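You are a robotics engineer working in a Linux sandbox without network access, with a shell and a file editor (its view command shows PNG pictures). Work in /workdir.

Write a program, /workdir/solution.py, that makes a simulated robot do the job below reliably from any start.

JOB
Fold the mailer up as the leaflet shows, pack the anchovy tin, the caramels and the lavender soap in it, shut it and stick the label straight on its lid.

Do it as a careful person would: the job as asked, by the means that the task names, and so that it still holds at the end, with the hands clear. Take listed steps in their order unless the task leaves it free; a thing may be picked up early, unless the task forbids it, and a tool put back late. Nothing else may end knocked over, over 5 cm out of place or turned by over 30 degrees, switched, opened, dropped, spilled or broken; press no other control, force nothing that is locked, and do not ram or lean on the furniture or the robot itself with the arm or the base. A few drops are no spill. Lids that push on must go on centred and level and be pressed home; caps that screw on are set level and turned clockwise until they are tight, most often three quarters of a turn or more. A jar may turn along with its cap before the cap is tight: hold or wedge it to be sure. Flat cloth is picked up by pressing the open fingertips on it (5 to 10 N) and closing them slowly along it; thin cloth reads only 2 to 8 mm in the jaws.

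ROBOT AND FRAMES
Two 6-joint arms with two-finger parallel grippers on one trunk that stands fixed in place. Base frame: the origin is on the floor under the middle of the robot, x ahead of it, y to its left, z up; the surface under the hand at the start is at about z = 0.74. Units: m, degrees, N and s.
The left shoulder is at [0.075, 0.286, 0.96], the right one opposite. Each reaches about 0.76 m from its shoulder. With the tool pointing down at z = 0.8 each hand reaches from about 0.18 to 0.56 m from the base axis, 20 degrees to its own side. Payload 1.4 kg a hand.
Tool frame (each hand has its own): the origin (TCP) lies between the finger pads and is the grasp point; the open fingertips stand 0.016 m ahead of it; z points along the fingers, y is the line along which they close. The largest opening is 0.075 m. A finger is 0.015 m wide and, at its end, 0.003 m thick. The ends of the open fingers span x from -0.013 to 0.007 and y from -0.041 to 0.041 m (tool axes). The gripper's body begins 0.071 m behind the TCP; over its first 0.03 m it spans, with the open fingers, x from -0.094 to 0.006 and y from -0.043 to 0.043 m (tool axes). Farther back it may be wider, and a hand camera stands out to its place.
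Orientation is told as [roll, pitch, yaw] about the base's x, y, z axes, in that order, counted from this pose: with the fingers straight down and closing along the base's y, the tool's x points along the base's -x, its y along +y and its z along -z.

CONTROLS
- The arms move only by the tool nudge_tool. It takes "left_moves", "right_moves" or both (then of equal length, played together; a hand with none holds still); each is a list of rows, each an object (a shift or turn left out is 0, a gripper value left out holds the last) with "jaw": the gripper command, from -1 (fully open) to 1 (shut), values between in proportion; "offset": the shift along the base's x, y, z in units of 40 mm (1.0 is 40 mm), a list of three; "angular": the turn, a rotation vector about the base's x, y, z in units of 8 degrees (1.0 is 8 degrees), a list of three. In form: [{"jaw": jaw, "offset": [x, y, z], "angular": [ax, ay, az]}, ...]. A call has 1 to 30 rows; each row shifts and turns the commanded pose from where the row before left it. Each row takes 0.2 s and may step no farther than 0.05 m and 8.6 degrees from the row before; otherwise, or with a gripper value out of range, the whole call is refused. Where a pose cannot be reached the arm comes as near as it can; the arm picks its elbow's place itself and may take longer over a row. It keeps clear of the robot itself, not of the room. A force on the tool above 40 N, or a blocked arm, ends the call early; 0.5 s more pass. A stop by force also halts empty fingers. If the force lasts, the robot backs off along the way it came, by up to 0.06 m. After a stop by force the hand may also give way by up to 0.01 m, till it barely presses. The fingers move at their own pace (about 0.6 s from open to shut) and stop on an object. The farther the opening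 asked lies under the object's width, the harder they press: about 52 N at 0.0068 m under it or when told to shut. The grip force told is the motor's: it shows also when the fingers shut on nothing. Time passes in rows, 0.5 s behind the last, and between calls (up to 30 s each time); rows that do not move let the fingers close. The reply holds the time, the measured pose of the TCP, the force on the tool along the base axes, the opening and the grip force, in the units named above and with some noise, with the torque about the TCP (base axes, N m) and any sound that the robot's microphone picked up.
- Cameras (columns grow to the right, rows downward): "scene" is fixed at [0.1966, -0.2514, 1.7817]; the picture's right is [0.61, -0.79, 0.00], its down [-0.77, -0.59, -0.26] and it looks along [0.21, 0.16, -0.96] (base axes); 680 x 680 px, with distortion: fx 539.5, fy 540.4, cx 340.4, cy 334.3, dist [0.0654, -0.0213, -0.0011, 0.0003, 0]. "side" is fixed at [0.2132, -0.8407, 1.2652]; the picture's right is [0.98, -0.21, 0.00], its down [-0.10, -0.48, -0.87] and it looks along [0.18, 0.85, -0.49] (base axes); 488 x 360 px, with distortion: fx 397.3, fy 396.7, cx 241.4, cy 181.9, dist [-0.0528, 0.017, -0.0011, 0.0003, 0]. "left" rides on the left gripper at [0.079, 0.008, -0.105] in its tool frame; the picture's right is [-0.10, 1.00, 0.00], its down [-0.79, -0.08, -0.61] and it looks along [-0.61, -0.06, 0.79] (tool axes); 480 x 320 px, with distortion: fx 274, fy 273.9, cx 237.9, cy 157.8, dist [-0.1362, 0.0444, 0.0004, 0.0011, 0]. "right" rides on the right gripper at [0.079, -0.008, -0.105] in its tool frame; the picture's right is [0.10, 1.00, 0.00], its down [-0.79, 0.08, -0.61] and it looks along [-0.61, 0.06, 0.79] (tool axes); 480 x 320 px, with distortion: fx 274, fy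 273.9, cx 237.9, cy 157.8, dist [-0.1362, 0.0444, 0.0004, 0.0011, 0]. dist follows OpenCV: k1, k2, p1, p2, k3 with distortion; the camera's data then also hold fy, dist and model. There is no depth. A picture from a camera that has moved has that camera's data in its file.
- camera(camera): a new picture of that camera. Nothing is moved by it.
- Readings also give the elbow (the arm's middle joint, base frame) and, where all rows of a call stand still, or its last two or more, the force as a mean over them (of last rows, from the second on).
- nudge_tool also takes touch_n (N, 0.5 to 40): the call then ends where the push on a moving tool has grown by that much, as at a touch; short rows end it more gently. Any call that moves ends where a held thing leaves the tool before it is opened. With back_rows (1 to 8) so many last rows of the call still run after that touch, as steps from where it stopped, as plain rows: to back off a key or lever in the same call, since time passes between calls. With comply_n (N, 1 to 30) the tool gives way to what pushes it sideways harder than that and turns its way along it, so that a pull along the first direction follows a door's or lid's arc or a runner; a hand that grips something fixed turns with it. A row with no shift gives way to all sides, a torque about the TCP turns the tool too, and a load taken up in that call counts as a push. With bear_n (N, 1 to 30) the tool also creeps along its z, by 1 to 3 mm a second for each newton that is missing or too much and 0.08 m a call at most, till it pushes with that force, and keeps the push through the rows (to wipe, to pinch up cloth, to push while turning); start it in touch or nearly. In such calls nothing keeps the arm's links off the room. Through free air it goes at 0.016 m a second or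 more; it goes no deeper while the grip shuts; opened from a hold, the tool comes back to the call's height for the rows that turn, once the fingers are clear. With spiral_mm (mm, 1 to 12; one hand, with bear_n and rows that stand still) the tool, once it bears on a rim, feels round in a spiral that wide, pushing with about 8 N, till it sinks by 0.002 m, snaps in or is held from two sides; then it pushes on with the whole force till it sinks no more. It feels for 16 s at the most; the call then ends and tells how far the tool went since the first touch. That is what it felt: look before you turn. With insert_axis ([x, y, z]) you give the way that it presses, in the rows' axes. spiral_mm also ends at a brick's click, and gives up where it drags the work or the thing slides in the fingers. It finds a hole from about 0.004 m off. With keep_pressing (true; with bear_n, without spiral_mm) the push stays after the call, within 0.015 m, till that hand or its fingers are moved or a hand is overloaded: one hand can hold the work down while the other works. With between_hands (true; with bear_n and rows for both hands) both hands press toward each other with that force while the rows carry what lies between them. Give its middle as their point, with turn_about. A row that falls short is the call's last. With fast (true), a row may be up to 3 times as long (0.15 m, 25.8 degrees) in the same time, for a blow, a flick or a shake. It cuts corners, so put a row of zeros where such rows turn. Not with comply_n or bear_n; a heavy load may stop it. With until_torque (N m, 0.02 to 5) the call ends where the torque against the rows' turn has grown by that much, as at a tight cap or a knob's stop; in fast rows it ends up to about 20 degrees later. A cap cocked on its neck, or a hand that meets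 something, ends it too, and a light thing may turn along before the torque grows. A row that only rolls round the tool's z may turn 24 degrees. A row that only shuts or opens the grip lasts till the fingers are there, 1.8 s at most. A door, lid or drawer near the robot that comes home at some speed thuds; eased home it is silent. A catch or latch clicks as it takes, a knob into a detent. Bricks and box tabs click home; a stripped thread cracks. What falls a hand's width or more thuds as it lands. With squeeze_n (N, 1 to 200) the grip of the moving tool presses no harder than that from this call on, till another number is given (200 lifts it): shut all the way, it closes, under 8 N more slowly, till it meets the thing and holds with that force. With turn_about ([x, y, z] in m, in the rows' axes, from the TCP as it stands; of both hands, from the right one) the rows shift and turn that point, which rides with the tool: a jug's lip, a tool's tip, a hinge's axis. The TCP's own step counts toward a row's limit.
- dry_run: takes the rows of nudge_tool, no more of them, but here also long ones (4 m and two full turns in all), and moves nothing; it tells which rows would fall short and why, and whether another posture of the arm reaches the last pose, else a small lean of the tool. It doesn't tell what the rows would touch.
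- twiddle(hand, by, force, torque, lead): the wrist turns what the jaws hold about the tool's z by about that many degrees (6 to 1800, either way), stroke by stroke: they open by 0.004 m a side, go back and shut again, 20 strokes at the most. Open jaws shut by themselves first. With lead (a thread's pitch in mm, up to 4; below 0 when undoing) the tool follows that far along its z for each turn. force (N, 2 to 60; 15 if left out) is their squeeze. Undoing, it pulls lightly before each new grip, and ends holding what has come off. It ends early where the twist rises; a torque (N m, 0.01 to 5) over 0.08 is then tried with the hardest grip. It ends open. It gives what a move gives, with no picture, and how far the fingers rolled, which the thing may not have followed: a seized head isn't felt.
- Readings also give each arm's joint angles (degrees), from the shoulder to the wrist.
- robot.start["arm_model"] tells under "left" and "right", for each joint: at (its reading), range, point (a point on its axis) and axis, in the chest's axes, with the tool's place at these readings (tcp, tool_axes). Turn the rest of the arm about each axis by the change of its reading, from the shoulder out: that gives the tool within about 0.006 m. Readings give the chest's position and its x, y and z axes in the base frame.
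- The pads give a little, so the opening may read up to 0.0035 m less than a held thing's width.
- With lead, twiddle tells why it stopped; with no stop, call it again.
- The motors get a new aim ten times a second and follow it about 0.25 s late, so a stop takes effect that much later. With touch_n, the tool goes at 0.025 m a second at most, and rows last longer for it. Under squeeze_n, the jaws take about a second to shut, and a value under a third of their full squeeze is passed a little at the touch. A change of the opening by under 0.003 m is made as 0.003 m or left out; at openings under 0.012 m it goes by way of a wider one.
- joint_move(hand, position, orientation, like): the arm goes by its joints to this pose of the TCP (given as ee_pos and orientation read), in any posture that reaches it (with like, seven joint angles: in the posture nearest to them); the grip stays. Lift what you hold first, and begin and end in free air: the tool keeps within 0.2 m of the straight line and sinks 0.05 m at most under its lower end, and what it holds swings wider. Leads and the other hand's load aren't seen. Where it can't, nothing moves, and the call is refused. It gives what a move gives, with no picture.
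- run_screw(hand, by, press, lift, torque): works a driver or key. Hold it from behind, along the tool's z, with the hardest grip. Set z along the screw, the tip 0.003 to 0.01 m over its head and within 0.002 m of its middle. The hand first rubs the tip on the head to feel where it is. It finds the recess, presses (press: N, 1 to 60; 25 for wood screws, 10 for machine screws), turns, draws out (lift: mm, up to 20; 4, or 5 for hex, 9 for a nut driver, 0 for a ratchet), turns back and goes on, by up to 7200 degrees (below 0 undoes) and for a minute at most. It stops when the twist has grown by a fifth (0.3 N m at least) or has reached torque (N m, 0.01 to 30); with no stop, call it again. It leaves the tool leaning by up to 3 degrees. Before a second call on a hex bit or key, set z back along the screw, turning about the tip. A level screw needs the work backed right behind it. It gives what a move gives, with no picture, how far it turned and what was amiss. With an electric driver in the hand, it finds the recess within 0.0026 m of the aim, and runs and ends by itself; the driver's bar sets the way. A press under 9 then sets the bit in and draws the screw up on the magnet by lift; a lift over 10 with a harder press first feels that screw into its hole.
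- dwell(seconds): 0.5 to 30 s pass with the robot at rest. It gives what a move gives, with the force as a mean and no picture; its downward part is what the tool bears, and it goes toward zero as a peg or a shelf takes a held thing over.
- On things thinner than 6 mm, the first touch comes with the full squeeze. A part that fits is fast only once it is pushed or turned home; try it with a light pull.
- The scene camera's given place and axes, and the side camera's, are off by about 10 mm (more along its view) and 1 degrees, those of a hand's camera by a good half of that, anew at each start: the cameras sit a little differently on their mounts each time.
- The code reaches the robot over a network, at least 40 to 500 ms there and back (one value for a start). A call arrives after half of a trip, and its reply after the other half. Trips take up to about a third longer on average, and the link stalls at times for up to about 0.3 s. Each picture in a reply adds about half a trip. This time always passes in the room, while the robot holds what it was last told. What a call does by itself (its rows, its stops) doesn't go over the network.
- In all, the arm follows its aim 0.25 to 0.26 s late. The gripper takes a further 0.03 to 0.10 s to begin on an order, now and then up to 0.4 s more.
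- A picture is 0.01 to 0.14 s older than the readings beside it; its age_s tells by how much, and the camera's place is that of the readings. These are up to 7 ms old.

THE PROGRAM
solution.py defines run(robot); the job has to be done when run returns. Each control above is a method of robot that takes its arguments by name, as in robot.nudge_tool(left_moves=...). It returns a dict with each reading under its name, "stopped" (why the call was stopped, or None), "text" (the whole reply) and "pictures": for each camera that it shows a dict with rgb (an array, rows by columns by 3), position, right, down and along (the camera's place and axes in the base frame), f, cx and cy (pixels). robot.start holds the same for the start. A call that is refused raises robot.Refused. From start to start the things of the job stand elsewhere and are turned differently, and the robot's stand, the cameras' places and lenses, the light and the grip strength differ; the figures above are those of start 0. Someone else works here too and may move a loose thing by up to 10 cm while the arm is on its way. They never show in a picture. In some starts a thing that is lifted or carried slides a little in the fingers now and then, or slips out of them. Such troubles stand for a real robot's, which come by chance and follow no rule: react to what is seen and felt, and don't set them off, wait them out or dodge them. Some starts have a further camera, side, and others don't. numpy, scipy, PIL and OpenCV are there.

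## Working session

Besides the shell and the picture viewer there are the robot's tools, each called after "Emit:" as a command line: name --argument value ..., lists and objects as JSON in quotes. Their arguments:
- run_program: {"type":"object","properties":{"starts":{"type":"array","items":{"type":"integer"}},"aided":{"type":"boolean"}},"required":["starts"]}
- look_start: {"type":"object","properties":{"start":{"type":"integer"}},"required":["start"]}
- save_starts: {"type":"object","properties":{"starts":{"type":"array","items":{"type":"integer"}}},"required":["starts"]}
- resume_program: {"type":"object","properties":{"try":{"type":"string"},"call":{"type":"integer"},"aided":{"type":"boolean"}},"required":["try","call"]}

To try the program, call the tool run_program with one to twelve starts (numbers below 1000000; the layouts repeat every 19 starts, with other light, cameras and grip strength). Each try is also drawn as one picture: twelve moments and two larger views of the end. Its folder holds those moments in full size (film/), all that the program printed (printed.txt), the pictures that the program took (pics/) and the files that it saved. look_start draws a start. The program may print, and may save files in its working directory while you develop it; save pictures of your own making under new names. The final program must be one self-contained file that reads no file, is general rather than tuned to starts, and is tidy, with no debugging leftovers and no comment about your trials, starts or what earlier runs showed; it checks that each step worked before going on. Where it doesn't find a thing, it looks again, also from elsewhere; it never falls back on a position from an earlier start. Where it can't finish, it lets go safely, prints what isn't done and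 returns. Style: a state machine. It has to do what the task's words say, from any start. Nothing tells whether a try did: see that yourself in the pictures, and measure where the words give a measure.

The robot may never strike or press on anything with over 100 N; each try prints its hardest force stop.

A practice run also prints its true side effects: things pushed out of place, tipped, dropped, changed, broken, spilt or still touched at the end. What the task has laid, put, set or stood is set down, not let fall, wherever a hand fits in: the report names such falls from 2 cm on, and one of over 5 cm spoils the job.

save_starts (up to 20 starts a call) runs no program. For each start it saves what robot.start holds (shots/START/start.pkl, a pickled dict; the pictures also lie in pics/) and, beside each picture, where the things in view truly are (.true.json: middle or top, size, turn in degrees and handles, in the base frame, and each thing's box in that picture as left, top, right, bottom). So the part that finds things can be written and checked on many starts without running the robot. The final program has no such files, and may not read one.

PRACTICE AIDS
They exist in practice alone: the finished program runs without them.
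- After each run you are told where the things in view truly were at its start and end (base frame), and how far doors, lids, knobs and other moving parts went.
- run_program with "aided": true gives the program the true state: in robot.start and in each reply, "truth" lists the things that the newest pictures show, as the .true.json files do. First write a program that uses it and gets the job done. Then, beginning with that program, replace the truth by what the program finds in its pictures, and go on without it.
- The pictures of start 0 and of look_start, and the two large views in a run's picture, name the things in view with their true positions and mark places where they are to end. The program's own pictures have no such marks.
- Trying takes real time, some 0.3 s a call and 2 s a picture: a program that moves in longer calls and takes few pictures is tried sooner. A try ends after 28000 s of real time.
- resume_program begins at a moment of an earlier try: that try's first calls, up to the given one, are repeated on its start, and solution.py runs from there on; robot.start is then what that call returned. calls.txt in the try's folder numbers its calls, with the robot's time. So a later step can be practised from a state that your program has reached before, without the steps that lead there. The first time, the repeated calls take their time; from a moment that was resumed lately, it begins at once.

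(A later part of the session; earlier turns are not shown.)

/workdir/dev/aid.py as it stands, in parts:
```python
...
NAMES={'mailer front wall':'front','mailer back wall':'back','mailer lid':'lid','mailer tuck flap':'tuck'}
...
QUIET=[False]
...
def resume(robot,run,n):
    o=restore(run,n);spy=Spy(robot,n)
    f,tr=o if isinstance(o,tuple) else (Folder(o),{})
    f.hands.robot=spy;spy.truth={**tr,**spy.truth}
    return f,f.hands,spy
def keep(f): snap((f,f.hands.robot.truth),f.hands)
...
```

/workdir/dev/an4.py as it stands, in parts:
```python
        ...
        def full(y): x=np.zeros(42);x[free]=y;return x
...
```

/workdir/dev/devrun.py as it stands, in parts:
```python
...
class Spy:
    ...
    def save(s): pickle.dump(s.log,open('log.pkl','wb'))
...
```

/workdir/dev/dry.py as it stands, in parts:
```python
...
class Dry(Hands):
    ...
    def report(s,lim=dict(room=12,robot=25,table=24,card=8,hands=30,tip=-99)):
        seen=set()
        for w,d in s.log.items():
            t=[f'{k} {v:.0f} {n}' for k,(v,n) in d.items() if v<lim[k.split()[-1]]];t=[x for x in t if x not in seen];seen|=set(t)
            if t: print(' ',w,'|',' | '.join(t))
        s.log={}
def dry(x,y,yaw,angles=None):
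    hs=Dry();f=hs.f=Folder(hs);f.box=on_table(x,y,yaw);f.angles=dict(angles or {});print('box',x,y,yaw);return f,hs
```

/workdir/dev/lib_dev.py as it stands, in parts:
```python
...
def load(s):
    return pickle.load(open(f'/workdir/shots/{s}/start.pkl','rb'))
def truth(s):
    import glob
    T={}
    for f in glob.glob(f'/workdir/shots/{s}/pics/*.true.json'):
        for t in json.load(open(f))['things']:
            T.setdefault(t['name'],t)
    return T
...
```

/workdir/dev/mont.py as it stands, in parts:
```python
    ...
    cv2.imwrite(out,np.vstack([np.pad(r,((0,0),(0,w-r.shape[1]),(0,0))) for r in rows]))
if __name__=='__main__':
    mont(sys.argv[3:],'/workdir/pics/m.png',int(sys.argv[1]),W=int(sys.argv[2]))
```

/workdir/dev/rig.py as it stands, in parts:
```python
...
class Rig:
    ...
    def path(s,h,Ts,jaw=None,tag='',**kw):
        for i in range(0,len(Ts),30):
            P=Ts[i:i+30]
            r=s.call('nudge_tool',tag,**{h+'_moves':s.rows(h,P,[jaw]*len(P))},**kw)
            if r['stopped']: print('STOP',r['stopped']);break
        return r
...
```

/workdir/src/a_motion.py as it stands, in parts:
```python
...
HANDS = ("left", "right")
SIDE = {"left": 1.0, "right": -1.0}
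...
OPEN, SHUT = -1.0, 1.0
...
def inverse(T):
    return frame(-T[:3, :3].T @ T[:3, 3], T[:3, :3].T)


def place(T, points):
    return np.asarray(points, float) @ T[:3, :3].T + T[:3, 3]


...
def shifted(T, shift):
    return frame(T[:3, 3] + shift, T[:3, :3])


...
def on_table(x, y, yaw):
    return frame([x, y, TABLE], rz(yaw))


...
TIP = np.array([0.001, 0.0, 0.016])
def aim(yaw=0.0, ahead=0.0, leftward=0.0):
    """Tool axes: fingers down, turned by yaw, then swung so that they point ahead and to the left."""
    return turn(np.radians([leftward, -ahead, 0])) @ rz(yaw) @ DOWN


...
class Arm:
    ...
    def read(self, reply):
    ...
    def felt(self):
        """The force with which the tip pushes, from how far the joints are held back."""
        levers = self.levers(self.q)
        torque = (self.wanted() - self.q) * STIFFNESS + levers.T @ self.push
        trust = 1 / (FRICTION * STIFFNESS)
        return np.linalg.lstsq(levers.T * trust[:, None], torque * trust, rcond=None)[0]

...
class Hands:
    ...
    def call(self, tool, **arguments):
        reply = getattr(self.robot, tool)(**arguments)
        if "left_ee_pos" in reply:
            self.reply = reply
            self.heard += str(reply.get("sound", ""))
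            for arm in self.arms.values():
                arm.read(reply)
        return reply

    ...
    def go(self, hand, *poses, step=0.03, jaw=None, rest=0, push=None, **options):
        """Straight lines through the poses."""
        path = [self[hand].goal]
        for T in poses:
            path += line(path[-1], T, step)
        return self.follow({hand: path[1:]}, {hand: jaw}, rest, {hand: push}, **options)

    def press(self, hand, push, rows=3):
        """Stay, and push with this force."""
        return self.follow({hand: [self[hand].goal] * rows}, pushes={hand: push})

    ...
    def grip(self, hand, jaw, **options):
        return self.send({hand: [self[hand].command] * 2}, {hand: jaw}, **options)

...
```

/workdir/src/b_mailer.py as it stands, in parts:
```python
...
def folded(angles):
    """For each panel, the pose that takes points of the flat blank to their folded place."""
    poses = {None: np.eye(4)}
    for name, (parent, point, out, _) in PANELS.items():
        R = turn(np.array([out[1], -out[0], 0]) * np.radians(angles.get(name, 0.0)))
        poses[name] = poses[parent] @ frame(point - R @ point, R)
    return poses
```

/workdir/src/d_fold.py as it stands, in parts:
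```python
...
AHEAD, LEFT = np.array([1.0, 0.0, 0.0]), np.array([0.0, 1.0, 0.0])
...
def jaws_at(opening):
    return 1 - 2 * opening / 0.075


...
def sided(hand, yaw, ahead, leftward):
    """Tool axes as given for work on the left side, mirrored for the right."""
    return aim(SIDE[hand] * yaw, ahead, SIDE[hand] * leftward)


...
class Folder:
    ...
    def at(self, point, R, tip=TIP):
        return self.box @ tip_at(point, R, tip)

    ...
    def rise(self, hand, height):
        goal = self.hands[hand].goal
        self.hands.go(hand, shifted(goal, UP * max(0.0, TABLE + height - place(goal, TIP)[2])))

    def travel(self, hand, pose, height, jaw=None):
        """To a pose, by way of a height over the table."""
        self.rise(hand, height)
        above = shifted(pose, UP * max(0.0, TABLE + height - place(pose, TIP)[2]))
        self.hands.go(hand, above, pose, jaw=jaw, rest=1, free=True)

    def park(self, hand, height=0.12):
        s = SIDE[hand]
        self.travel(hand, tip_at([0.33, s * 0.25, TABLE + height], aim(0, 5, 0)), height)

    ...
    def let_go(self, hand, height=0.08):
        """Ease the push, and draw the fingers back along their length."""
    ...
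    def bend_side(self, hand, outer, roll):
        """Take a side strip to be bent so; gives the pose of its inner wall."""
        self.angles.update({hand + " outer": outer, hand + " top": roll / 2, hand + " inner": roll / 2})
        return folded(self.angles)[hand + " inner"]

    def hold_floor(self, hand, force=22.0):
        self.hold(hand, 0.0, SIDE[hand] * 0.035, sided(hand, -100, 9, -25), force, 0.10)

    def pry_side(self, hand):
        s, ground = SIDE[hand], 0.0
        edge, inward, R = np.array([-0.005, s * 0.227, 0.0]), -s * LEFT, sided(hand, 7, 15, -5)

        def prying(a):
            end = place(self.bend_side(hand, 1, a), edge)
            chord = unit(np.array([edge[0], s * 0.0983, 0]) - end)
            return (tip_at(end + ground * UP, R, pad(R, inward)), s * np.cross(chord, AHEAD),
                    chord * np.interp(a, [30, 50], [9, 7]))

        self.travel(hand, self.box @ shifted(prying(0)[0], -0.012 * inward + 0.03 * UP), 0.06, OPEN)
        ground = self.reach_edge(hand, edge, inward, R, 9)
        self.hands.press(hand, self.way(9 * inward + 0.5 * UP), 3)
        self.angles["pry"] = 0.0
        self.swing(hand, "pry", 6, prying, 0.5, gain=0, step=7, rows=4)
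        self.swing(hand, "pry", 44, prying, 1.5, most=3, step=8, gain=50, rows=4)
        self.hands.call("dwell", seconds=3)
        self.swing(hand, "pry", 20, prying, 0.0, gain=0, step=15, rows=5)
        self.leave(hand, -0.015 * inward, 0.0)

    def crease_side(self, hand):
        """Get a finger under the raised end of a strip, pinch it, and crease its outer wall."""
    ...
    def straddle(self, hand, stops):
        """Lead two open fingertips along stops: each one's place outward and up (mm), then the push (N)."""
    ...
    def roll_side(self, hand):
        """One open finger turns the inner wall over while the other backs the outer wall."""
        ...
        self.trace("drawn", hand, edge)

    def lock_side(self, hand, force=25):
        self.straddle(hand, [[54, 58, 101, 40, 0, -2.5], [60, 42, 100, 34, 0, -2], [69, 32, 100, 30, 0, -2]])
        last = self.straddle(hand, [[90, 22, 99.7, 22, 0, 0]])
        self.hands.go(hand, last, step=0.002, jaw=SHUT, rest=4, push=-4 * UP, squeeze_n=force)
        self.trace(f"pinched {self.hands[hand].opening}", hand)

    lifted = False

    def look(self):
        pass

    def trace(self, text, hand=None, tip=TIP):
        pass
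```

View /workdir/pics/m.png

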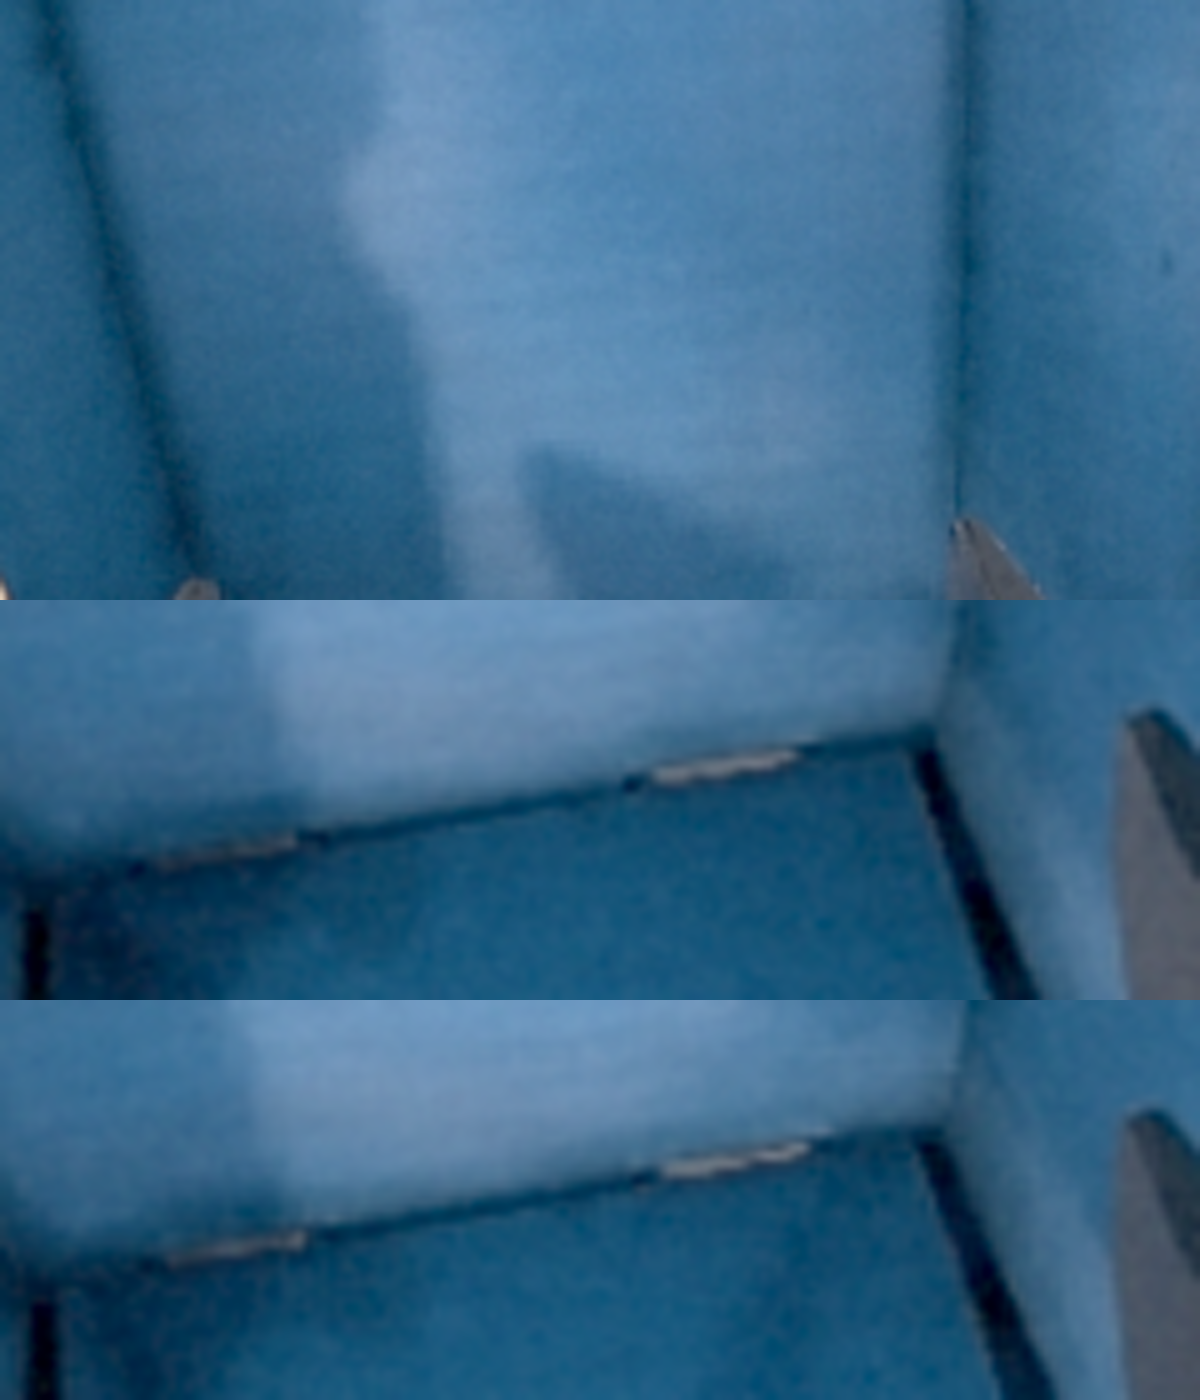

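```bash
cd /workdir; cat > solution.py <<'E'
import sys; sys.path.insert(0,'/workdir/dev')
from aid import *
def run(robot):
    QUIET[0]=True
    f,hs,spy=resume(robot,41,388)
    try:
        h='right';s=-1
        def T(t):
            r=hs.reply;A=[spy.truth['mailer right '+n]['now'] for n in ('outer wall','wall top','inner wall')]
            P=folded(dict(zip(('right outer','right top','right inner'),A)))['right inner']
            print(spy.n,t,r['right_opening'],r['right_grip_force'],A,'tab',place(P,[0,-0.2325,CARD/2])[1:]*1e3,'tip',place(inverse(f.box),hs[h].tip)[1:]*1e3,'felt',hs[h].felt(),[x[:60] for x in r["text"].split(chr(10)) if not x.startswith(("left","right","chest","clock"))])
            return A[1]>80
        def P(y,z,t=0): return f.at([-0.008,s*y,z],rx(s*t)@aim(0,24,0))
        for N in (8,14):
            hs.go(h,P(0.088,0.013),jaw=jaws_at(0.024),rest=2,squeeze_n=200)
            hs.go(h,P(0.088,0.026),rest=1);T('up')
            hs.go(h,P(0.095,0.022),step=0.001,jaw=SHUT,rest=3,squeeze_n=N,push=-5*UP);T(f'shut {N}')
            for F in (N,1.6*N,2.1*N):
                hs.press(h,-F*UP,4);ok=T(f'down {F:.0f}')
            hs.go(h,P(0.095,0.012),step=0.002,push=-2.1*N*UP,rest=2);ok=T('slide')
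            hs.press(h,0*UP,3)
            if ok: break
        if not ok:
            hs.go(h,P(0.088,0.013),jaw=jaws_at(0.024),rest=2,squeeze_n=200)
            hs.go(h,P(0.095,0.02),step=0.002,jaw=SHUT,rest=3,squeeze_n=25,push=-10*UP);T('shut')
            for t in (5,10,15,20,25):
                hs.go(h,P(0.095+0.0004*t,0.02,t),step=0.002,rest=2,push=-15*UP);T(f'tilt {t}')
            hs.go(h,P(0.095,0.02),step=0.002,rest=2,push=-5*UP);T('back')
        hs.go(h,P(0.094,0.018),jaw=jaws_at(0.024),rest=4,squeeze_n=200);T('open')
        keep(f)
    except Trouble as e: print('TROUBLE',e)
    finally: spy.save()
E
```

```text
(no output)
```

Emit:
resume_program --try "runs/041_start5" --call 388 --aided true

```text
start 5: the program ran to its end; ended at 708 s after 9 calls; force stops 0; side effects: gp box right inner is still touched; gp box left front ear is still touched; gp box left back ear is still touched; picture: runs/047_start5/film.png
truly, at the start (base frame, m): mailer middle [0.387, -0.059, 0.741], turned -102.0 degrees; anchovy tin middle [0.393, 0.273, 0.749], turned -74.0 degrees; mailer inside top [0.391, -0.06, 0.743], turned -102.0 degrees; caramels middle [0.613, 0.199, 0.749], turned 107.0 degrees; lavender soap middle [0.326, -0.37, 0.749], turned 77.0 degrees; label middle [0.448, -0.416, 0.815], turned -95.0 degrees; mailer left front ear middle [0.326, 0.078, 0.741], turned to -0.0 degrees (shut 90.0, open 0.0); mailer front wall middle [0.299, -0.04, 0.741], turned to 0.0 degrees (shut 90.0, open 0.0); mailer left outer wall middle [0.415, 0.068, 0.741], turned to -0.0 degrees (shut 90.0, open 0.0); mailer right front ear middle [0.274, -0.159, 0.741], turned to -0.0 degrees (shut 90.0, open 0.0); mailer left wall top middle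 [0.422, 0.102, 0.741], turned to 0.0 degrees (shut 90.0, open 0.0); mailer right outer wall middle [0.359, -0.186, 0.741], turned to -0.0 degrees (shut 90.0, open 0.0); mailer right wall top middle [0.352, -0.22, 0.741], turned to 0.0 degrees (shut 90.0, open 0.0); mailer left inner wall middle [0.429, 0.135, 0.741], turned to 0.0 degrees (shut 90.0, open 0.0); mailer right inner wall middle [0.345, -0.254, 0.741], turned to 0.0 degrees (shut 90.0, open 0.0); mailer right back ear middle [0.448, -0.197, 0.741], turned to 0.0 degrees (shut 90.0, open 0.0)
truly, at the end (base frame, m): mailer middle [0.38, -0.012, 0.742], turned -97.0 degrees; anchovy tin middle [0.393, 0.273, 0.749], turned -74.0 degrees; mailer inside top [0.384, -0.012, 0.743], turned -97.0 degrees; caramels middle [0.61, 0.179, 0.749], turned 107.0 degrees; lavender soap middle [0.326, -0.37, 0.749], turned 77.0 degrees; label middle [0.448, -0.416, 0.815], turned -95.0 degrees; mailer right inner wall middle [0.369, -0.096, 0.776], turned to 85.1 degrees (shut 90.0, open 0.0); mailer right outer wall middle [0.367, -0.11, 0.773], turned to 88.9 degrees (shut 90.0, open 0.0); mailer right front ear middle [0.334, -0.102, 0.773], turned to 89.4 degrees (shut 90.0, open 0.0); mailer right wall top middle [0.368, -0.107, 0.805], turned to 80.7 degrees (shut 90.0, open 0.0); mailer left front ear middle [0.357, 0.09, 0.773], turned to 82.0 degrees (shut 90.0, open 0.0); mailer left back ear middle [0.427, 0.083, 0.774], turned to 79.8 degrees (shut 90.0, open 0.0); mailer left outer wall middle [0.395, 0.117, 0.742], turned to 0.8 degrees (shut 90.0, open 0.0); mailer left lid wing middle [0.463, 0.089, 0.862], turned to 1.3 degrees (shut 90.0, open 0.0); mailer left wall top middle [0.4, 0.152, 0.742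], turned to -0.0 degrees (shut 90.0, open 0.0); mailer front wall middle [0.319, -0.004, 0.773], turned to 86.9 degrees (shut 90.0, open 0.0)
truly, parts that move: mailer left front ear turns from 90 (shut) to 0 (open) degrees: -0 at the start, -0 to 85.3 on the way, 82 at the end; mailer front wall turns from 90 (shut) to 0 (open) degrees: 0 at the start, 0 to 86.9 on the way, 86.9 at the end; mailer left outer wall turns from 90 (shut) to 0 (open) degrees: -0 at the start, -0 to 2.4 on the way, 0.8 at the end; mailer right front ear turns from 90 (shut) to 0 (open) degrees: -0 at the start, -0 to 90 on the way, 89.4 at the end; mailer left wall top turns from 90 (shut) to 0 (open) degrees: 0 at the start, 0 to 0 on the way, -0 at the end; mailer right outer wall turns from 90 (shut) to 0 (open) degrees: -0 at the start, -0 to 90.4 on the way, 88.9 at the end; mailer right wall top turns from 90 (shut) to 0 (open) degrees: 0 at the start, 0 to 91.8 on the way, 80.7 at the end; mailer left inner wall turns from 90 (shut) to 0 (open) degrees: 0 at the start, 0 to 0 on the way, 0 at the end
390 up 0.0218 3.7 [89.0, 84.9, 81.4] tab [-76.2   2.9] tip [-88.  25.] felt [-0.6  0.2 -0.7] []
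391 shut 8 0.0196 4.6 [89.0, 80.8, 87.4] tab [-78.4   2.9] tip [-90.   20.3] felt [-0.9 -0.9 -2.7] []
392 down 8 0.0196 4.4 [89.0, 80.7, 87.5] tab [-78.4   2.9] tip [-90.8  18.2] felt [-1.9 -1.3 -3.3] []
393 down 13 0.0196 4.3 [89.0, 80.4, 87.9] tab [-78.5   2.9] tip [-91.9  16.7] felt [-1.8 -1.6 -6.7] []
394 down 17 0.0196 4.0 [89.0, 80.4, 88.0] tab [-78.6   2.9] tip [-92.5  16.1] felt [ -1.7  -1.5 -10.5] []
395 slide 0.0204 8.5 [89.0, 80.2, 88.3] tab [-78.7   2.9] tip [-91.6   9.9] felt [ -0.6  -1.2 -13.4] []
397 open 0.0236 0.1 [88.9, 80.7, 85.1] tab [-75.8   3.6] tip [-89.1  16.2] felt [-0.9 -1.1  3.3] []
--- snapshot at call 397
```

```bash
cd /workdir; python - <<'E'
s=open('solution.py').read()
a=s.index("        for N in (8,14):");b=s.index("        if not ok:")
s=s[:a]+'''        for o,N in ((0.009,7),(0.008,13)):
            hs.go(h,P(0.088,0.013),jaw=jaws_at(0.024),rest=2,squeeze_n=200)
            hs.go(h,P(0.088,0.024),rest=1);T('up')
            hs.go(h,P(0.095,0.024),step=0.002,jaw=jaws_at(o),rest=4,squeeze_n=200);T(f'shut {o}')
            for F in (N,1.6*N,2.3*N):
                hs.press(h,-F*UP,4);ok=T(f'down {F:.0f}')
            hs.go(h,P(0.095,0.012),step=0.002,push=-2.3*N*UP,rest=2);ok=T('slide')
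            hs.press(h,0*UP,3)
            if ok: break
'''+s[b:]
s=s.replace("return A[1]>80","return A[1]>76 and A[1]+A[2]>177")
open('solution.py','w').write(s)
E
```

```text
(no output)
```

Emit:
resume_program --try "runs/041_start5" --call 388 --aided true

```text
start 5: the program ran to its end; ended at 707 s after 9 calls; force stops 0; side effects: gp box left front ear is still touched; gp box left back ear is still touched; picture: runs/048_start5/film.png
truly, at the start (base frame, m): mailer middle [0.387, -0.059, 0.741], turned -102.0 degrees; anchovy tin middle [0.393, 0.273, 0.749], turned -74.0 degrees; mailer inside top [0.391, -0.06, 0.743], turned -102.0 degrees; caramels middle [0.613, 0.199, 0.749], turned 107.0 degrees; lavender soap middle [0.326, -0.37, 0.749], turned 77.0 degrees; label middle [0.448, -0.416, 0.815], turned -95.0 degrees; mailer left front ear middle [0.326, 0.078, 0.741], turned to -0.0 degrees (shut 90.0, open 0.0); mailer front wall middle [0.299, -0.04, 0.741], turned to 0.0 degrees (shut 90.0, open 0.0); mailer left outer wall middle [0.415, 0.068, 0.741], turned to -0.0 degrees (shut 90.0, open 0.0); mailer right front ear middle [0.274, -0.159, 0.741], turned to -0.0 degrees (shut 90.0, open 0.0); mailer left wall top middle [0.422, 0.102, 0.741], turned to 0.0 degrees (shut 90.0, open 0.0); mailer right outer wall middle [0.359, -0.186, 0.741], turned to -0.0 degrees (shut 90.0, open 0.0); mailer right wall top middle [0.352, -0.22, 0.741], turned to 0.0 degrees (shut 90.0, open 0.0); mailer left inner wall middle [0.429, 0.135, 0.741], turned to 0.0 degrees (shut 90.0, open 0.0); mailer right inner wall middle [0.345, -0.254, 0.741], turned to 0.0 degrees (shut 90.0, open 0.0); mailer right back ear middle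 [0.448, -0.197, 0.741], turned to 0.0 degrees (shut 90.0, open 0.0)
truly, at the end (base frame, m): mailer middle [0.379, -0.011, 0.741], turned -97.0 degrees; anchovy tin middle [0.393, 0.273, 0.749], turned -74.0 degrees; mailer inside top [0.383, -0.012, 0.743], turned -97.0 degrees; caramels middle [0.61, 0.179, 0.749], turned 107.0 degrees; lavender soap middle [0.326, -0.37, 0.749], turned 77.0 degrees; label middle [0.448, -0.416, 0.815], turned -95.0 degrees; mailer right outer wall middle [0.367, -0.109, 0.773], turned to 89.6 degrees (shut 90.0, open 0.0); mailer right inner wall middle [0.368, -0.102, 0.775], turned to 99.2 degrees (shut 90.0, open 0.0); mailer right front ear middle [0.334, -0.101, 0.773], turned to 89.5 degrees (shut 90.0, open 0.0); mailer right wall top middle [0.368, -0.106, 0.805], turned to 80.1 degrees (shut 90.0, open 0.0); mailer left front ear middle [0.358, 0.091, 0.773], turned to 82.7 degrees (shut 90.0, open 0.0); mailer left back ear middle [0.427, 0.083, 0.774], turned to 80.7 degrees (shut 90.0, open 0.0); mailer left outer wall middle [0.396, 0.118, 0.742], turned to 0.8 degrees (shut 90.0, open 0.0); mailer left lid wing middle [0.462, 0.09, 0.862], turned to 1.3 degrees (shut 90.0, open 0.0); mailer left wall top middle [0.4, 0.152, 0.742], turned to -0.0 degrees (shut 90.0, open 0.0); mailer front wall middle [0.319, -0.004, 0.773], turned to 87.1 degrees (shut 90.0, open 0.0)
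truly, parts that move: mailer left front ear turns from 90 (shut) to 0 (open) degrees: -0 at the start, -0 to 85.1 on the way, 82.7 at the end; mailer front wall turns from 90 (shut) to 0 (open) degrees: 0 at the start, 0 to 87.1 on the way, 87.1 at the end; mailer left outer wall turns from 90 (shut) to 0 (open) degrees: -0 at the start, -0 to 1.9 on the way, 0.8 at the end; mailer right front ear turns from 90 (shut) to 0 (open) degrees: -0 at the start, -0 to 90 on the way, 89.5 at the end; mailer left wall top turns from 90 (shut) to 0 (open) degrees: 0 at the start, 0 to 0 on the way, -0 at the end; mailer right outer wall turns from 90 (shut) to 0 (open) degrees: -0 at the start, -0 to 90.4 on the way, 89.6 at the end; mailer right wall top turns from 90 (shut) to 0 (open) degrees: 0 at the start, 0 to 91.8 on the way, 80.1 at the end; mailer left inner wall turns from 90 (shut) to 0 (open) degrees: 0 at the start, 0 to 0 on the way, 0 at the end
390 up 0.0224 1.4 [89.0, 85.2, 80.9] tab [-76.    2.9] tip [-87.9  22.7] felt [-0.5  0.3 -0.8] []
391 shut 0.009 0.0094 5.8 [89.9, 70.3, 109.7] tab [-91.8   2.4] tip [-93.  22.] felt [-0.3  0.  -0.3] []
392 down 7 0.0094 5.5 [89.9, 70.6, 109.4] tab [-91.8   2.4] tip [-94.5  18.9] felt [-1.5 -0.6 -3.3] []
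393 down 11 0.0096 6.0 [89.9, 70.6, 109.4] tab [-91.8   2.4] tip [-95.3  17.3] felt [-1.5 -0.8 -5.8] []
394 down 16 0.0096 6.5 [89.9, 71.0, 109.0] tab [-91.8   2.4] tip [-95.9  16.9] felt [ -1.3  -0.8 -10.9] []
   [395] >> heard: click, click
395 slide 0.0098 7.8 [89.7, 80.3, 100.1] tab [-91.9   1.3] tip [-96.5   4.5] felt [ -1.2  -0.6 -10.3] ['heard: click, click']
397 open 0.0244 0.1 [89.6, 80.1, 99.2] tab [-90.7   1.3] tip [-94.9  16.9] felt [-0.9  0.2  1.8] []
--- snapshot at call 397
```

```bash
cd /workdir/dev; cat > t15.py <<'E'
from aid import *
import json
np.set_printoptions(precision=2)
acc={}
for s in range(19):
    t={}
    for fn in glob.glob(f'/workdir/shots/{s}/pics/*.true.json'):
        for x in json.load(open(fn))['things']: t[x['name']]=x
    m=t['mailer'];parts={n:x for n,x in t.items() if n in NAMES}
    # refine pose: least squares with symmetric structure
    acc[s]=(m,parts)
names=sorted({NAMES[n].replace('left ','').replace('right ','') for m,p in acc.values() for n in p})
keys=[(n,k) for n in names for k in('centre','pivot')]
def res(x):
    P=x[:57].reshape(19,3);Q=x[57:].reshape(-1,2);r=[]
    for s,(m,parts) in acc.items():
        B=on_table(m['centre'][0]+P[s,0]/1e3,m['centre'][1]+P[s,1]/1e3,m['yaw']+90+P[s,2]);r+=[P[s,0],P[s,1],P[s,2]]
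        for n,t in parts.items():
            n=NAMES[n];sg=-1 if n.startswith('right') else 1;b=n.replace('left ','').replace('right ','')
            for k in('centre','pivot'):
                q=place(inverse(B),t[k])[:2]*1e3*[1,sg];r+=list(q-Q[keys.index((b,k))])
    return np.array(r)
r=least_squares(res,np.zeros(57+2*len(keys)));print(r.fun.std())
for k,q in zip(keys,r.x[57:].reshape(-1,2)): print(k,q)
print({m['size'][0] for m,p in acc.values()},{m['size'][1] for m,p in acc.values()})
E
python t15.py
```

```text
0.2685601615616656
('back', 'centre') [90.87  0.1 ]
('back', 'pivot') [59.19 -0.01]
('back ear', 'centre') [ 89.16 121.21]
('back ear', 'pivot') [91.25 94.91]
('front', 'centre') [-90.12   0.02]
('front', 'pivot') [-58.91   0.02]
('front ear', 'centre') [-89.04 121.13]
('front ear', 'pivot') [-91.18  94.93]
('inner', 'centre') [  0.02 199.03]
('inner', 'pivot') [ -0.09 168.11]
('lid', 'centre') [179.56   0.05]
('lid', 'pivot') [122.14   0.1 ]
('outer', 'centre') [  0.02 129.97]
('outer', 'pivot') [-0.06 98.28]
('top', 'centre') [  0.04 164.86]
('top', 'pivot') [  0.11 161.24]
('tuck', 'centre') [264.58   0.19]
('tuck', 'pivot') [236.71   0.01]
('wing', 'centre') [180.2  110.27]
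('wing', 'pivot') [177.86  86.99]
{0.196} {0.118}
```

```bash
cd /workdir; python - <<'E'
s=open('src/d_fold.py').read()
a=s.index("    def lock_side(self");b=s.index("    lifted = False")
s=s[:a]+'''    def lock_side(self, hand):
        """Pinch the double wall lightly and let the pads slide down it: that draws the tabs into their slots."""
        s = SIDE[hand]

        def astride(y, z):
            return self.at([-0.008, s * y, z], aim(0, 24, 0))

        self.straddle(hand, [[54, 58, 101, 40, 0, -2.5], [58, 43, 101, 34, 0, -2.5], [63, 31, 101, 27, 0, -3], [73, 24, 101, 23, 0, -2]])
        self.hands.heard = ""
        for opening, push in ((0.009, 16), (0.008, 24), (0.009, 20)):
            self.hands.go(hand, astride(0.095, 0.024), step=0.002, jaw=jaws_at(opening), rest=4, squeeze_n=200)
            self.trace(f"pinched {self.hands[hand].opening}", hand)
            self.hands.press(hand, -push * UP, 4)
            self.hands.go(hand, astride(0.095, 0.012), step=0.002, push=-push * UP, rest=2)
            self.trace("slid", hand)
            self.hands.press(hand, 0 * UP)
            self.hands.go(hand, astride(0.092, 0.016), jaw=jaws_at(0.02), rest=2)
            if self.hands.heard.count("click") >= 2:
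                break
            self.hands.go(hand, astride(0.09, 0.024), rest=1)
        self.hands.grip(hand, jaws_at(0.035))
        self.hands.go(hand, self.at([-0.02, s * 0.092, 0.085], aim(0, 24, 0)))

    def press_home(self, hand, force=25.0):
        s, R, edge = SIDE[hand], sided(hand, 90, 0, -44), np.array([-0.016, 0, 0.004])
        self.hands[hand].contact = edge
        self.travel(hand, self.at([-0.03, s * 0.11, 0.11], sided(hand, 0, 22, -30)), 0.11, SHUT)
        self.travel(hand, self.at([0, s * 0.092, 0.08], R, edge), 0.10)
        self.hands.go(hand, self.at([0, s * 0.092, 0.067], R, edge), step=0.004, push=-2 * UP)
        for k in (0.4, 0.7, 1.0):
            self.hands.press(hand, -force * k * UP, 4)
            self.trace("home", hand, edge)
        self.hands.press(hand, -2 * UP, 4)
        self.hands.go(hand, self.at([0, s * 0.1, 0.1], R, edge), step=0.008)
        self.hands[hand].contact = TIP
        self.hands.go(hand, self.at([-0.03, s * 0.13, 0.11], sided(hand, 0, 22, -30)))

'''+s[b:]
open('src/d_fold.py','w').write(s)
s=open('src/a_motion.py').read()
s=s.replace('''            self.heard += str(reply.get("sound", ""))
''','''            self.heard += "".join(row for row in reply["text"].splitlines() if row.startswith("heard"))
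''')
open('src/a_motion.py','w').write(s)
E
cat > solution.py <<'E'
import sys; sys.path.insert(0,'/workdir/dev')
from aid import *
def run(robot):
    QUIET[0]=True
    f,hs,spy=resume(robot,48,397)
    try:
        h='right';s=-1
        hs.grip(h,jaws_at(0.035));hs.go(h,f.at([-0.02,s*0.092,0.085],aim(0,24,0)))
        hs.press('left',-2*UP);f.rise('left',0.1);hs['left'].contact=TIP
        hs.go('left',f.at([-0.03,0.13,0.11],sided('left',0,22,-30)));f.park('left')
        f.look()
        f.press_home(h);f.park(h);f.look();keep(f)
        h='left'
        f.hold_floor('right');f.pry_side(h);f.look();keep(f)
        f.crease_side(h);f.look();keep(f)
        f.roll_side(h);keep(f)
        f.lock_side(h);f.look();keep(f)
    except Trouble as e: print('TROUBLE',e)
    finally: spy.save()
E
cd dev; cat > t6.py <<'E'
from dry import *
for pose in ((0.381,-0.012,-6),(0.378,0,4)):
    f,hs=dry(*pose,{'front':85,'back':85,'right outer':90,'right top':90,'right inner':90,**{f'{h} {e} ear':84 for h in HANDS for e in('front','back')}})
    f.press_home('right');f.park('right')
    h='left';f.hold_floor('right');f.pry_side(h);f.crease_side(h);f.bend_side(h,90,180);f.roll_side(h);f.lock_side(h);hs.report()
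E
python t6.py
```

```text
box 0.381 -0.012 -6
  press_home:402/travel | r room 5 j5
  pry_side:291/swing | l card 6 finger/left wing
  pry_side:292/swing | l card -8 finger/left wing
  pry_side:294/swing | l card -7 finger/left wing
  crease_side:317 | l card 5 finger/left inner
  crease_side:321 | l card 1 finger/left inner
  crease_side:324 | l card -4 finger/left inner
  crease_side:327 | l card -2 finger/left inner
  crease_side:331 | l card -1 finger/left inner
  lock_side:382/straddle | l card 1 finger/left front ear | hands 14 rail/rail
  lock_side:385 | l card -5 finger/left outer
  lock_side:387 | l robot 17 cam | l card -2 finger/left front ear | hands 18 rail/rail
  lock_side:388 | l robot 16 cam | l card -3 finger/left front ear
  lock_side:390 | hands 20 rail/rail
  lock_side:391 | l card 0 finger/left front ear | hands 16 rail/rail
  lock_side:394 | l card -1 finger/left front ear | hands 13 rail/rail
  lock_side:396 | hands 17 rail/rail
box 0.378 0 4
  pry_side:291/swing | l card 6 finger/left wing
  pry_side:292/swing | l card -8 finger/left wing
  pry_side:294/swing | l card -7 finger/left wing
  crease_side:317 | l card 5 finger/left inner
  crease_side:321 | l card 1 finger/left inner
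  crease_side:324 | l card -4 finger/left inner
  crease_side:327 | l card -2 finger/left inner
  crease_side:331 | l card -1 finger/left inner
  lock_side:382/straddle | l card 1 finger/left front ear | hands 14 rail/rail
  lock_side:385 | l card -5 finger/left outer
  lock_side:387 | l robot -0 cam | l card -2 finger/left front ear | hands 18 rail/rail
  lock_side:388 | l robot -1 cam | l card -3 finger/left front ear
  lock_side:390 | l robot 14 cam | hands 20 rail/rail
  lock_side:391 | l card 0 finger/left front ear | hands 16 rail/rail
  lock_side:394 | l card -1 finger/left front ear | hands 13 rail/rail
  lock_side:396 | hands 17 rail/rail
```

```bash
cd /workdir; python - <<'E'
s=open('src/d_fold.py').read()
s=s.replace("edge, inward, R = np.array([-0.005, s * 0.227, 0.0]), -s * LEFT, sided(hand, 7, 15, -5)","edge, inward, R = np.array([-0.014, s * 0.227, 0.0]), -s * LEFT, sided(hand, 4, 21, -5)")
s=s.replace("((0.009, 16), (0.008, 24), (0.009, 20))","((0.009, 15), (0.0085, 18), (0.009, 18))")
s=s.replace('''        self.hands.press(hand, -2 * UP, 4)
        self.hands.go(hand, self.at([0, s * 0.1, 0.1], R, edge), step=0.008)
        self.hands[hand].contact = TIP
        self.hands.go(hand, self.at([-0.03, s * 0.13, 0.11], sided(hand, 0, 22, -30)))
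''','''
    def lift_off(self, hand):
        """Take the fingers off the top of a side."""
        self.hands.press(hand, -2 * UP, 4)
        self.hands.go(hand, shifted(self.hands[hand].goal, 0.03 * UP), step=0.008)
        self.hands[hand].contact = TIP
        self.hands.go(hand, self.at([-0.03, SIDE[hand] * 0.13, 0.11], sided(hand, 0, 22, -30)))
''')
open('src/d_fold.py','w').write(s)
E
cat > solution.py <<'E'
import sys; sys.path.insert(0,'/workdir/dev')
from aid import *
def run(robot):
    QUIET[0]=True
    f,hs,spy=resume(robot,48,397)
    try:
        h='right';s=-1
        hs.grip(h,jaws_at(0.035));hs.go(h,f.at([-0.02,s*0.092,0.085],aim(0,24,0)))
        f.lift_off('left');f.park('left')
        f.look();keep(f)
        h='left'
        f.hold_floor('right');f.pry_side(h);f.look()
        f.crease_side(h);f.let_go('right',0.1);f.look();keep(f)
        f.press_home('right');keep(f)
        f.roll_side(h)
        f.lock_side(h);f.look();keep(f)
        f.press_home(h);f.lift_off(h);f.lift_off('right');f.park('left');f.park('right');f.look();keep(f)
    except Trouble as e: print('TROUBLE',e)
    finally: spy.save()
E
cd dev; cat > t6.py <<'E'
from dry import *
for pose in ((0.381,-0.012,-6),(0.378,0,4)):
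    f,hs=dry(*pose,{'front':85,'back':85,'right outer':90,'right top':90,'right inner':90,**{f'{h} {e} ear':84 for h in HANDS for e in('front','back')}})
    h='left';f.hold_floor('right');f.pry_side(h);f.crease_side(h);f.let_go('right',0.1);f.press_home('right');f.bend_side(h,90,180);f.roll_side(h);f.lock_side(h);f.press_home(h);f.lift_off(h);f.lift_off('right');hs.report()
E
python t6.py
```

```text
box 0.381 -0.012 -6
  crease_side:317 | l card 5 finger/left inner
  crease_side:321 | l card 1 finger/left inner
  crease_side:324 | l card -4 finger/left inner
  crease_side:327 | l card -2 finger/left inner
  crease_side:331 | l card -1 finger/left inner
  press_home:402/travel | r room 5 j5
  lock_side:382/straddle | l card 1 finger/left front ear
  lock_side:385 | l card -5 finger/left outer
  lock_side:387 | l card -1 finger/left front ear
  lock_side:388 | l card -3 finger/left front ear
  lock_side:391 | l card 0 finger/left front ear
  lift_off:413 | r room 11 j5
box 0.378 0 4
  crease_side:317 | l card 5 finger/left inner
  crease_side:321 | l card 1 finger/left inner
  crease_side:324 | l card -4 finger/left inner
  crease_side:327 | l card -2 finger/left inner
  crease_side:331 | l card -1 finger/left inner
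  press_home:402/travel | l room 5 j5
  lock_side:382/straddle | l card 1 finger/left front ear
  lock_side:385 | l card -5 finger/left outer
  lock_side:387 | l robot 11 cam | l card -1 finger/left front ear
  lock_side:388 | l card -3 finger/left front ear
  lock_side:390 | l robot 22 cam
  lock_side:391 | l card 0 finger/left front ear
  lift_off:413 | l room 12 j5
```

Emit:
resume_program --try "runs/048_start5" --call 397 --aided true

```text
start 5: the program ran to its end; ended at 742 s after 22 calls; force stops 0; side effects: gp box is still touched; gp box left dust is still touched; picture: runs/049_start5/film.png
truly, at the start (base frame, m): mailer middle [0.387, -0.059, 0.741], turned -102.0 degrees; anchovy tin middle [0.393, 0.273, 0.749], turned -74.0 degrees; mailer inside top [0.391, -0.06, 0.743], turned -102.0 degrees; caramels middle [0.613, 0.199, 0.749], turned 107.0 degrees; lavender soap middle [0.326, -0.37, 0.749], turned 77.0 degrees; label middle [0.448, -0.416, 0.815], turned -95.0 degrees; mailer left front ear middle [0.326, 0.078, 0.741], turned to -0.0 degrees (shut 90.0, open 0.0); mailer front wall middle [0.299, -0.04, 0.741], turned to 0.0 degrees (shut 90.0, open 0.0); mailer left outer wall middle [0.415, 0.068, 0.741], turned to -0.0 degrees (shut 90.0, open 0.0); mailer right front ear middle [0.274, -0.159, 0.741], turned to -0.0 degrees (shut 90.0, open 0.0); mailer left wall top middle [0.422, 0.102, 0.741], turned to 0.0 degrees (shut 90.0, open 0.0); mailer right outer wall middle [0.359, -0.186, 0.741], turned to -0.0 degrees (shut 90.0, open 0.0); mailer right wall top middle [0.352, -0.22, 0.741], turned to 0.0 degrees (shut 90.0, open 0.0); mailer left inner wall middle [0.429, 0.135, 0.741], turned to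 0.0 degrees (shut 90.0, open 0.0); mailer right inner wall middle [0.345, -0.254, 0.741], turned to 0.0 degrees (shut 90.0, open 0.0); mailer right back ear middle [0.448, -0.197, 0.741], turned to 0.0 degrees (shut 90.0, open 0.0)
truly, at the end (base frame, m): mailer middle [0.38, -0.011, 0.741], turned -97.0 degrees; anchovy tin middle [0.404, 0.265, 0.749], turned -82.0 degrees; mailer inside top [0.384, -0.012, 0.743], turned -97.0 degrees; caramels middle [0.61, 0.179, 0.749], turned 107.0 degrees; lavender soap middle [0.326, -0.37, 0.749], turned 77.0 degrees; label middle [0.448, -0.416, 0.815], turned -95.0 degrees; mailer left wall top middle [0.401, 0.152, 0.742], turned to 0.0 degrees (shut 90.0, open 0.0); mailer left inner wall middle [0.405, 0.186, 0.742], turned to 0.0 degrees (shut 90.0, open 0.0); mailer right inner wall middle [0.368, -0.102, 0.775], turned to 99.2 degrees (shut 90.0, open 0.0); mailer left outer wall middle [0.396, 0.117, 0.742], turned to 0.5 degrees (shut 90.0, open 0.0); mailer right outer wall middle [0.367, -0.109, 0.773], turned to 89.6 degrees (shut 90.0, open 0.0); mailer front wall middle [0.32, -0.004, 0.773], turned to 87.8 degrees (shut 90.0, open 0.0); mailer right wall top middle [0.368, -0.106, 0.805], turned to 80.1 degrees (shut 90.0, open 0.0); mailer back wall middle [0.44, -0.019, 0.773], turned to 87.6 degrees (shut 90.0, open 0.0); mailer left front ear middle [0.358, 0.09, 0.773], turned to 82.5 degrees (shut 90.0, open 0.0); mailer left back ear middle [0.426, 0.083, 0.773], turned to 80.6 degrees (shut 90.0, open 0.0)
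truly, parts that move: mailer left front ear turns from 90 (shut) to 0 (open) degrees: -0 at the start, -0 to 85.1 on the way, 82.5 at the end; mailer front wall turns from 90 (shut) to 0 (open) degrees: 0 at the start, 0 to 87.8 on the way, 87.8 at the end; mailer left outer wall turns from 90 (shut) to 0 (open) degrees: -0 at the start, -0 to 1.9 on the way, 0.5 at the end; mailer right front ear turns from 90 (shut) to 0 (open) degrees: -0 at the start, -0 to 89.9 on the way, 89.5 at the end; mailer left wall top turns from 90 (shut) to 0 (open) degrees: 0 at the start, 0 to 0 on the way, 0 at the end; mailer right outer wall turns from 90 (shut) to 0 (open) degrees: -0 at the start, -0 to 90.3 on the way, 89.6 at the end; mailer right wall top turns from 90 (shut) to 0 (open) degrees: 0 at the start, 0 to 85.2 on the way, 80.1 at the end; mailer left inner wall turns from 90 (shut) to 0 (open) degrees: 0 at the start, 0 to 0 on the way, 0 at the end
[406] see  | BW=87 FW=88 LBE=81? LFE=82? RBE=89? RFE=90 RIW=99 ROW=90 RWT=80 | 379 -11 741 y-7 t0
--- snapshot at call 406
[419] swing 6 force 0.5 l [ -6.4 205.7  12.5] miss [-7.6 21.   0.2] felt [-0.5 -5.1 -0. ] | BW=88 FW=88 LBE=81? LFE=82 RBE=89? RFE=90 RIW=99 ROW=90 RWT=80 | 380 -11 741 y-7 t0
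TROUBLE slipped
```

```bash
cd /workdir/dev; cat > lay.py <<'E'
from aid import *
import json,cv2
def things(s):
    t={}
    for fn in glob.glob(f'/workdir/shots/{s}/pics/*.true.json'):
        for x in json.load(open(fn))['things']: t[x['name']]=x
    return t
if __name__=='__main__':
    ims=[];k=240
    for s in range(19):
        t=things(s);im=np.full((250,340,3),255,np.uint8);px=lambda P:np.int32(np.c_[170-P[:,1]*k,262-P[:,0]*k])
        m=t['mailer'];B=on_table(*m['centre'][:2],m['yaw']+90)
        for n,p in PANELS.items():
            cv2.fillPoly(im,[px(place(B,np.c_[p[3],0*p[3][:,0]]))],(255,170,120) if n in('lid','tuck') else (255,200,170))
            cv2.polylines(im,[px(place(on_table(.38,0,0),np.c_[p[3],0*p[3][:,0]]))],True,(170,170,170))
        o=[]
        for n,x in t.items():
            if n.startswith('mailer') or 'size' not in x: continue
            a,b=np.array(x['size'][:2])/2;T=on_table(*x['centre'][:2],x['yaw'])
            if n=='label': a=b=.042
            cv2.fillPoly(im,[px(place(T,[[a,b,0],[a,-b,0],[-a,-b,0],[-a,b,0]]))],{'anch':(0,200,230),'cara':(0,0,220),'lave':(200,0,160),'labe':(90,90,90) if 'feeder' in n else (0,200,0)}.get(n[:4],(0,0,0)))
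            o.append(f"{n[:4] if 'feed' not in n else 'feed'} {x['centre'][0]:.2f} {x['centre'][1]:.2f} {x['yaw']:.0f} r{np.hypot(x['centre'][0]-.075,abs(x['centre'][1])-.286):.2f}")
        for sg in(1,-1): cv2.circle(im,tuple(px(np.array([[.075,.286*sg]]))[0].tolist()),int(.5*k),(200,220,200))
        cv2.putText(im,str(s),(4,18),0,.6,(0,0,0),2);cv2.rectangle(im,(0,0),(339,249),(0,0,0));ims.append(im);print(s,' | '.join(sorted(o)))
    ims.append(ims[0]*0)
    cv2.imwrite('/workdir/pics/m.png',np.vstack([np.hstack(ims[i:i+4]) for i in range(0,20,4)]))
E
python lay.py
```

```text
0 anch 0.65 0.22 6 r0.58 | cara 0.36 0.35 -70 r0.30 | feed 0.50 -0.34 -68 r0.43 | labe 0.47 -0.36 -68 r0.40 | lave 0.34 -0.37 -23 r0.28
1 anch 0.46 0.40 -3 r0.40 | cara 0.50 0.55 -111 r0.50 | labe 0.46 -0.12 -120 r0.42 | lave 0.34 -0.11 -152 r0.32
2 anch 0.64 0.30 -92 r0.56 | cara 0.46 0.47 -97 r0.42 | labe 0.55 -0.22 -113 r0.48 | lave 0.39 -0.25 -18 r0.31
3 anch 0.45 0.21 57 r0.39 | cara 0.24 0.25 161 r0.17 | labe 0.52 -0.38 -102 r0.45 | lave 0.43 -0.36 -96 r0.37
4 anch 0.20 0.46 -31 r0.21 | cara 0.39 0.37 9 r0.32 | labe 0.39 -0.26 -83 r0.31 | lave 0.27 -0.29 42 r0.20
5 anch 0.39 0.27 -74 r0.32 | cara 0.61 0.20 107 r0.54 | labe 0.45 -0.42 -95 r0.40 | lave 0.33 -0.37 77 r0.26
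6 anch 0.45 0.55 -162 r0.46 | cara 0.61 0.44 95 r0.56 | labe 0.62 -0.15 -84 r0.56 | lave 0.48 -0.25 53 r0.41
7 anch 0.38 0.38 27 r0.32 | cara 0.59 0.33 -65 r0.52 | feed 0.47 -0.20 -64 r0.40 | labe 0.43 -0.22 -64 r0.36 | lave 0.61 -0.12 -94 r0.56
8 anch 0.38 0.45 -127 r0.34 | cara 0.61 0.41 38 r0.55 | labe 0.56 -0.23 -103 r0.49 | lave 0.34 -0.29 137 r0.26
9 anch 0.40 0.31 29 r0.32 | cara 0.63 0.18 17 r0.57 | labe 0.63 -0.28 -65 r0.56 | lave 0.36 -0.42 20 r0.32
10 anch 0.54 0.41 -138 r0.48 | cara 0.53 0.60 34 r0.55 | labe 0.57 -0.07 -104 r0.54 | lave 0.45 -0.16 96 r0.40
11 anch 0.47 0.58 -140 r0.50 | cara 0.28 0.36 105 r0.22 | labe 0.63 -0.21 -119 r0.56 | lave 0.43 -0.34 -38 r0.36
12 anch 0.53 0.31 -177 r0.46 | cara 0.35 0.40 -127 r0.29 | labe 0.67 -0.27 -121 r0.59 | lave 0.48 -0.26 84 r0.40
13 anch 0.36 0.46 150 r0.33 | cara 0.49 0.48 135 r0.46 | labe 0.58 -0.14 -89 r0.53 | lave 0.27 -0.13 137 r0.25
14 anch 0.44 0.37 -145 r0.38 | cara 0.60 0.28 106 r0.52 | labe 0.59 -0.28 -95 r0.51 | lave 0.35 -0.24 -80 r0.28
15 anch 0.53 0.34 -155 r0.45 | cara 0.36 0.21 62 r0.30 | labe 0.59 -0.38 -88 r0.52 | lave 0.45 -0.35 -161 r0.38
16 anch 0.56 0.55 -89 r0.56 | cara 0.39 0.49 142 r0.38 | labe 0.59 -0.25 -77 r0.52 | lave 0.48 -0.26 -167 r0.41
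17 anch 0.43 0.35 74 r0.36 | cara 0.31 0.27 -127 r0.24 | labe 0.49 -0.43 -110 r0.44 | lave 0.62 -0.25 -39 r0.55
18 anch 0.51 0.40 10 r0.45 | cara 0.60 0.29 163 r0.53 | feed 0.44 -0.25 -75 r0.36 | labe 0.40 -0.26 -75 r0.33 | lave 0.65 -0.12 -95 r0.60
```

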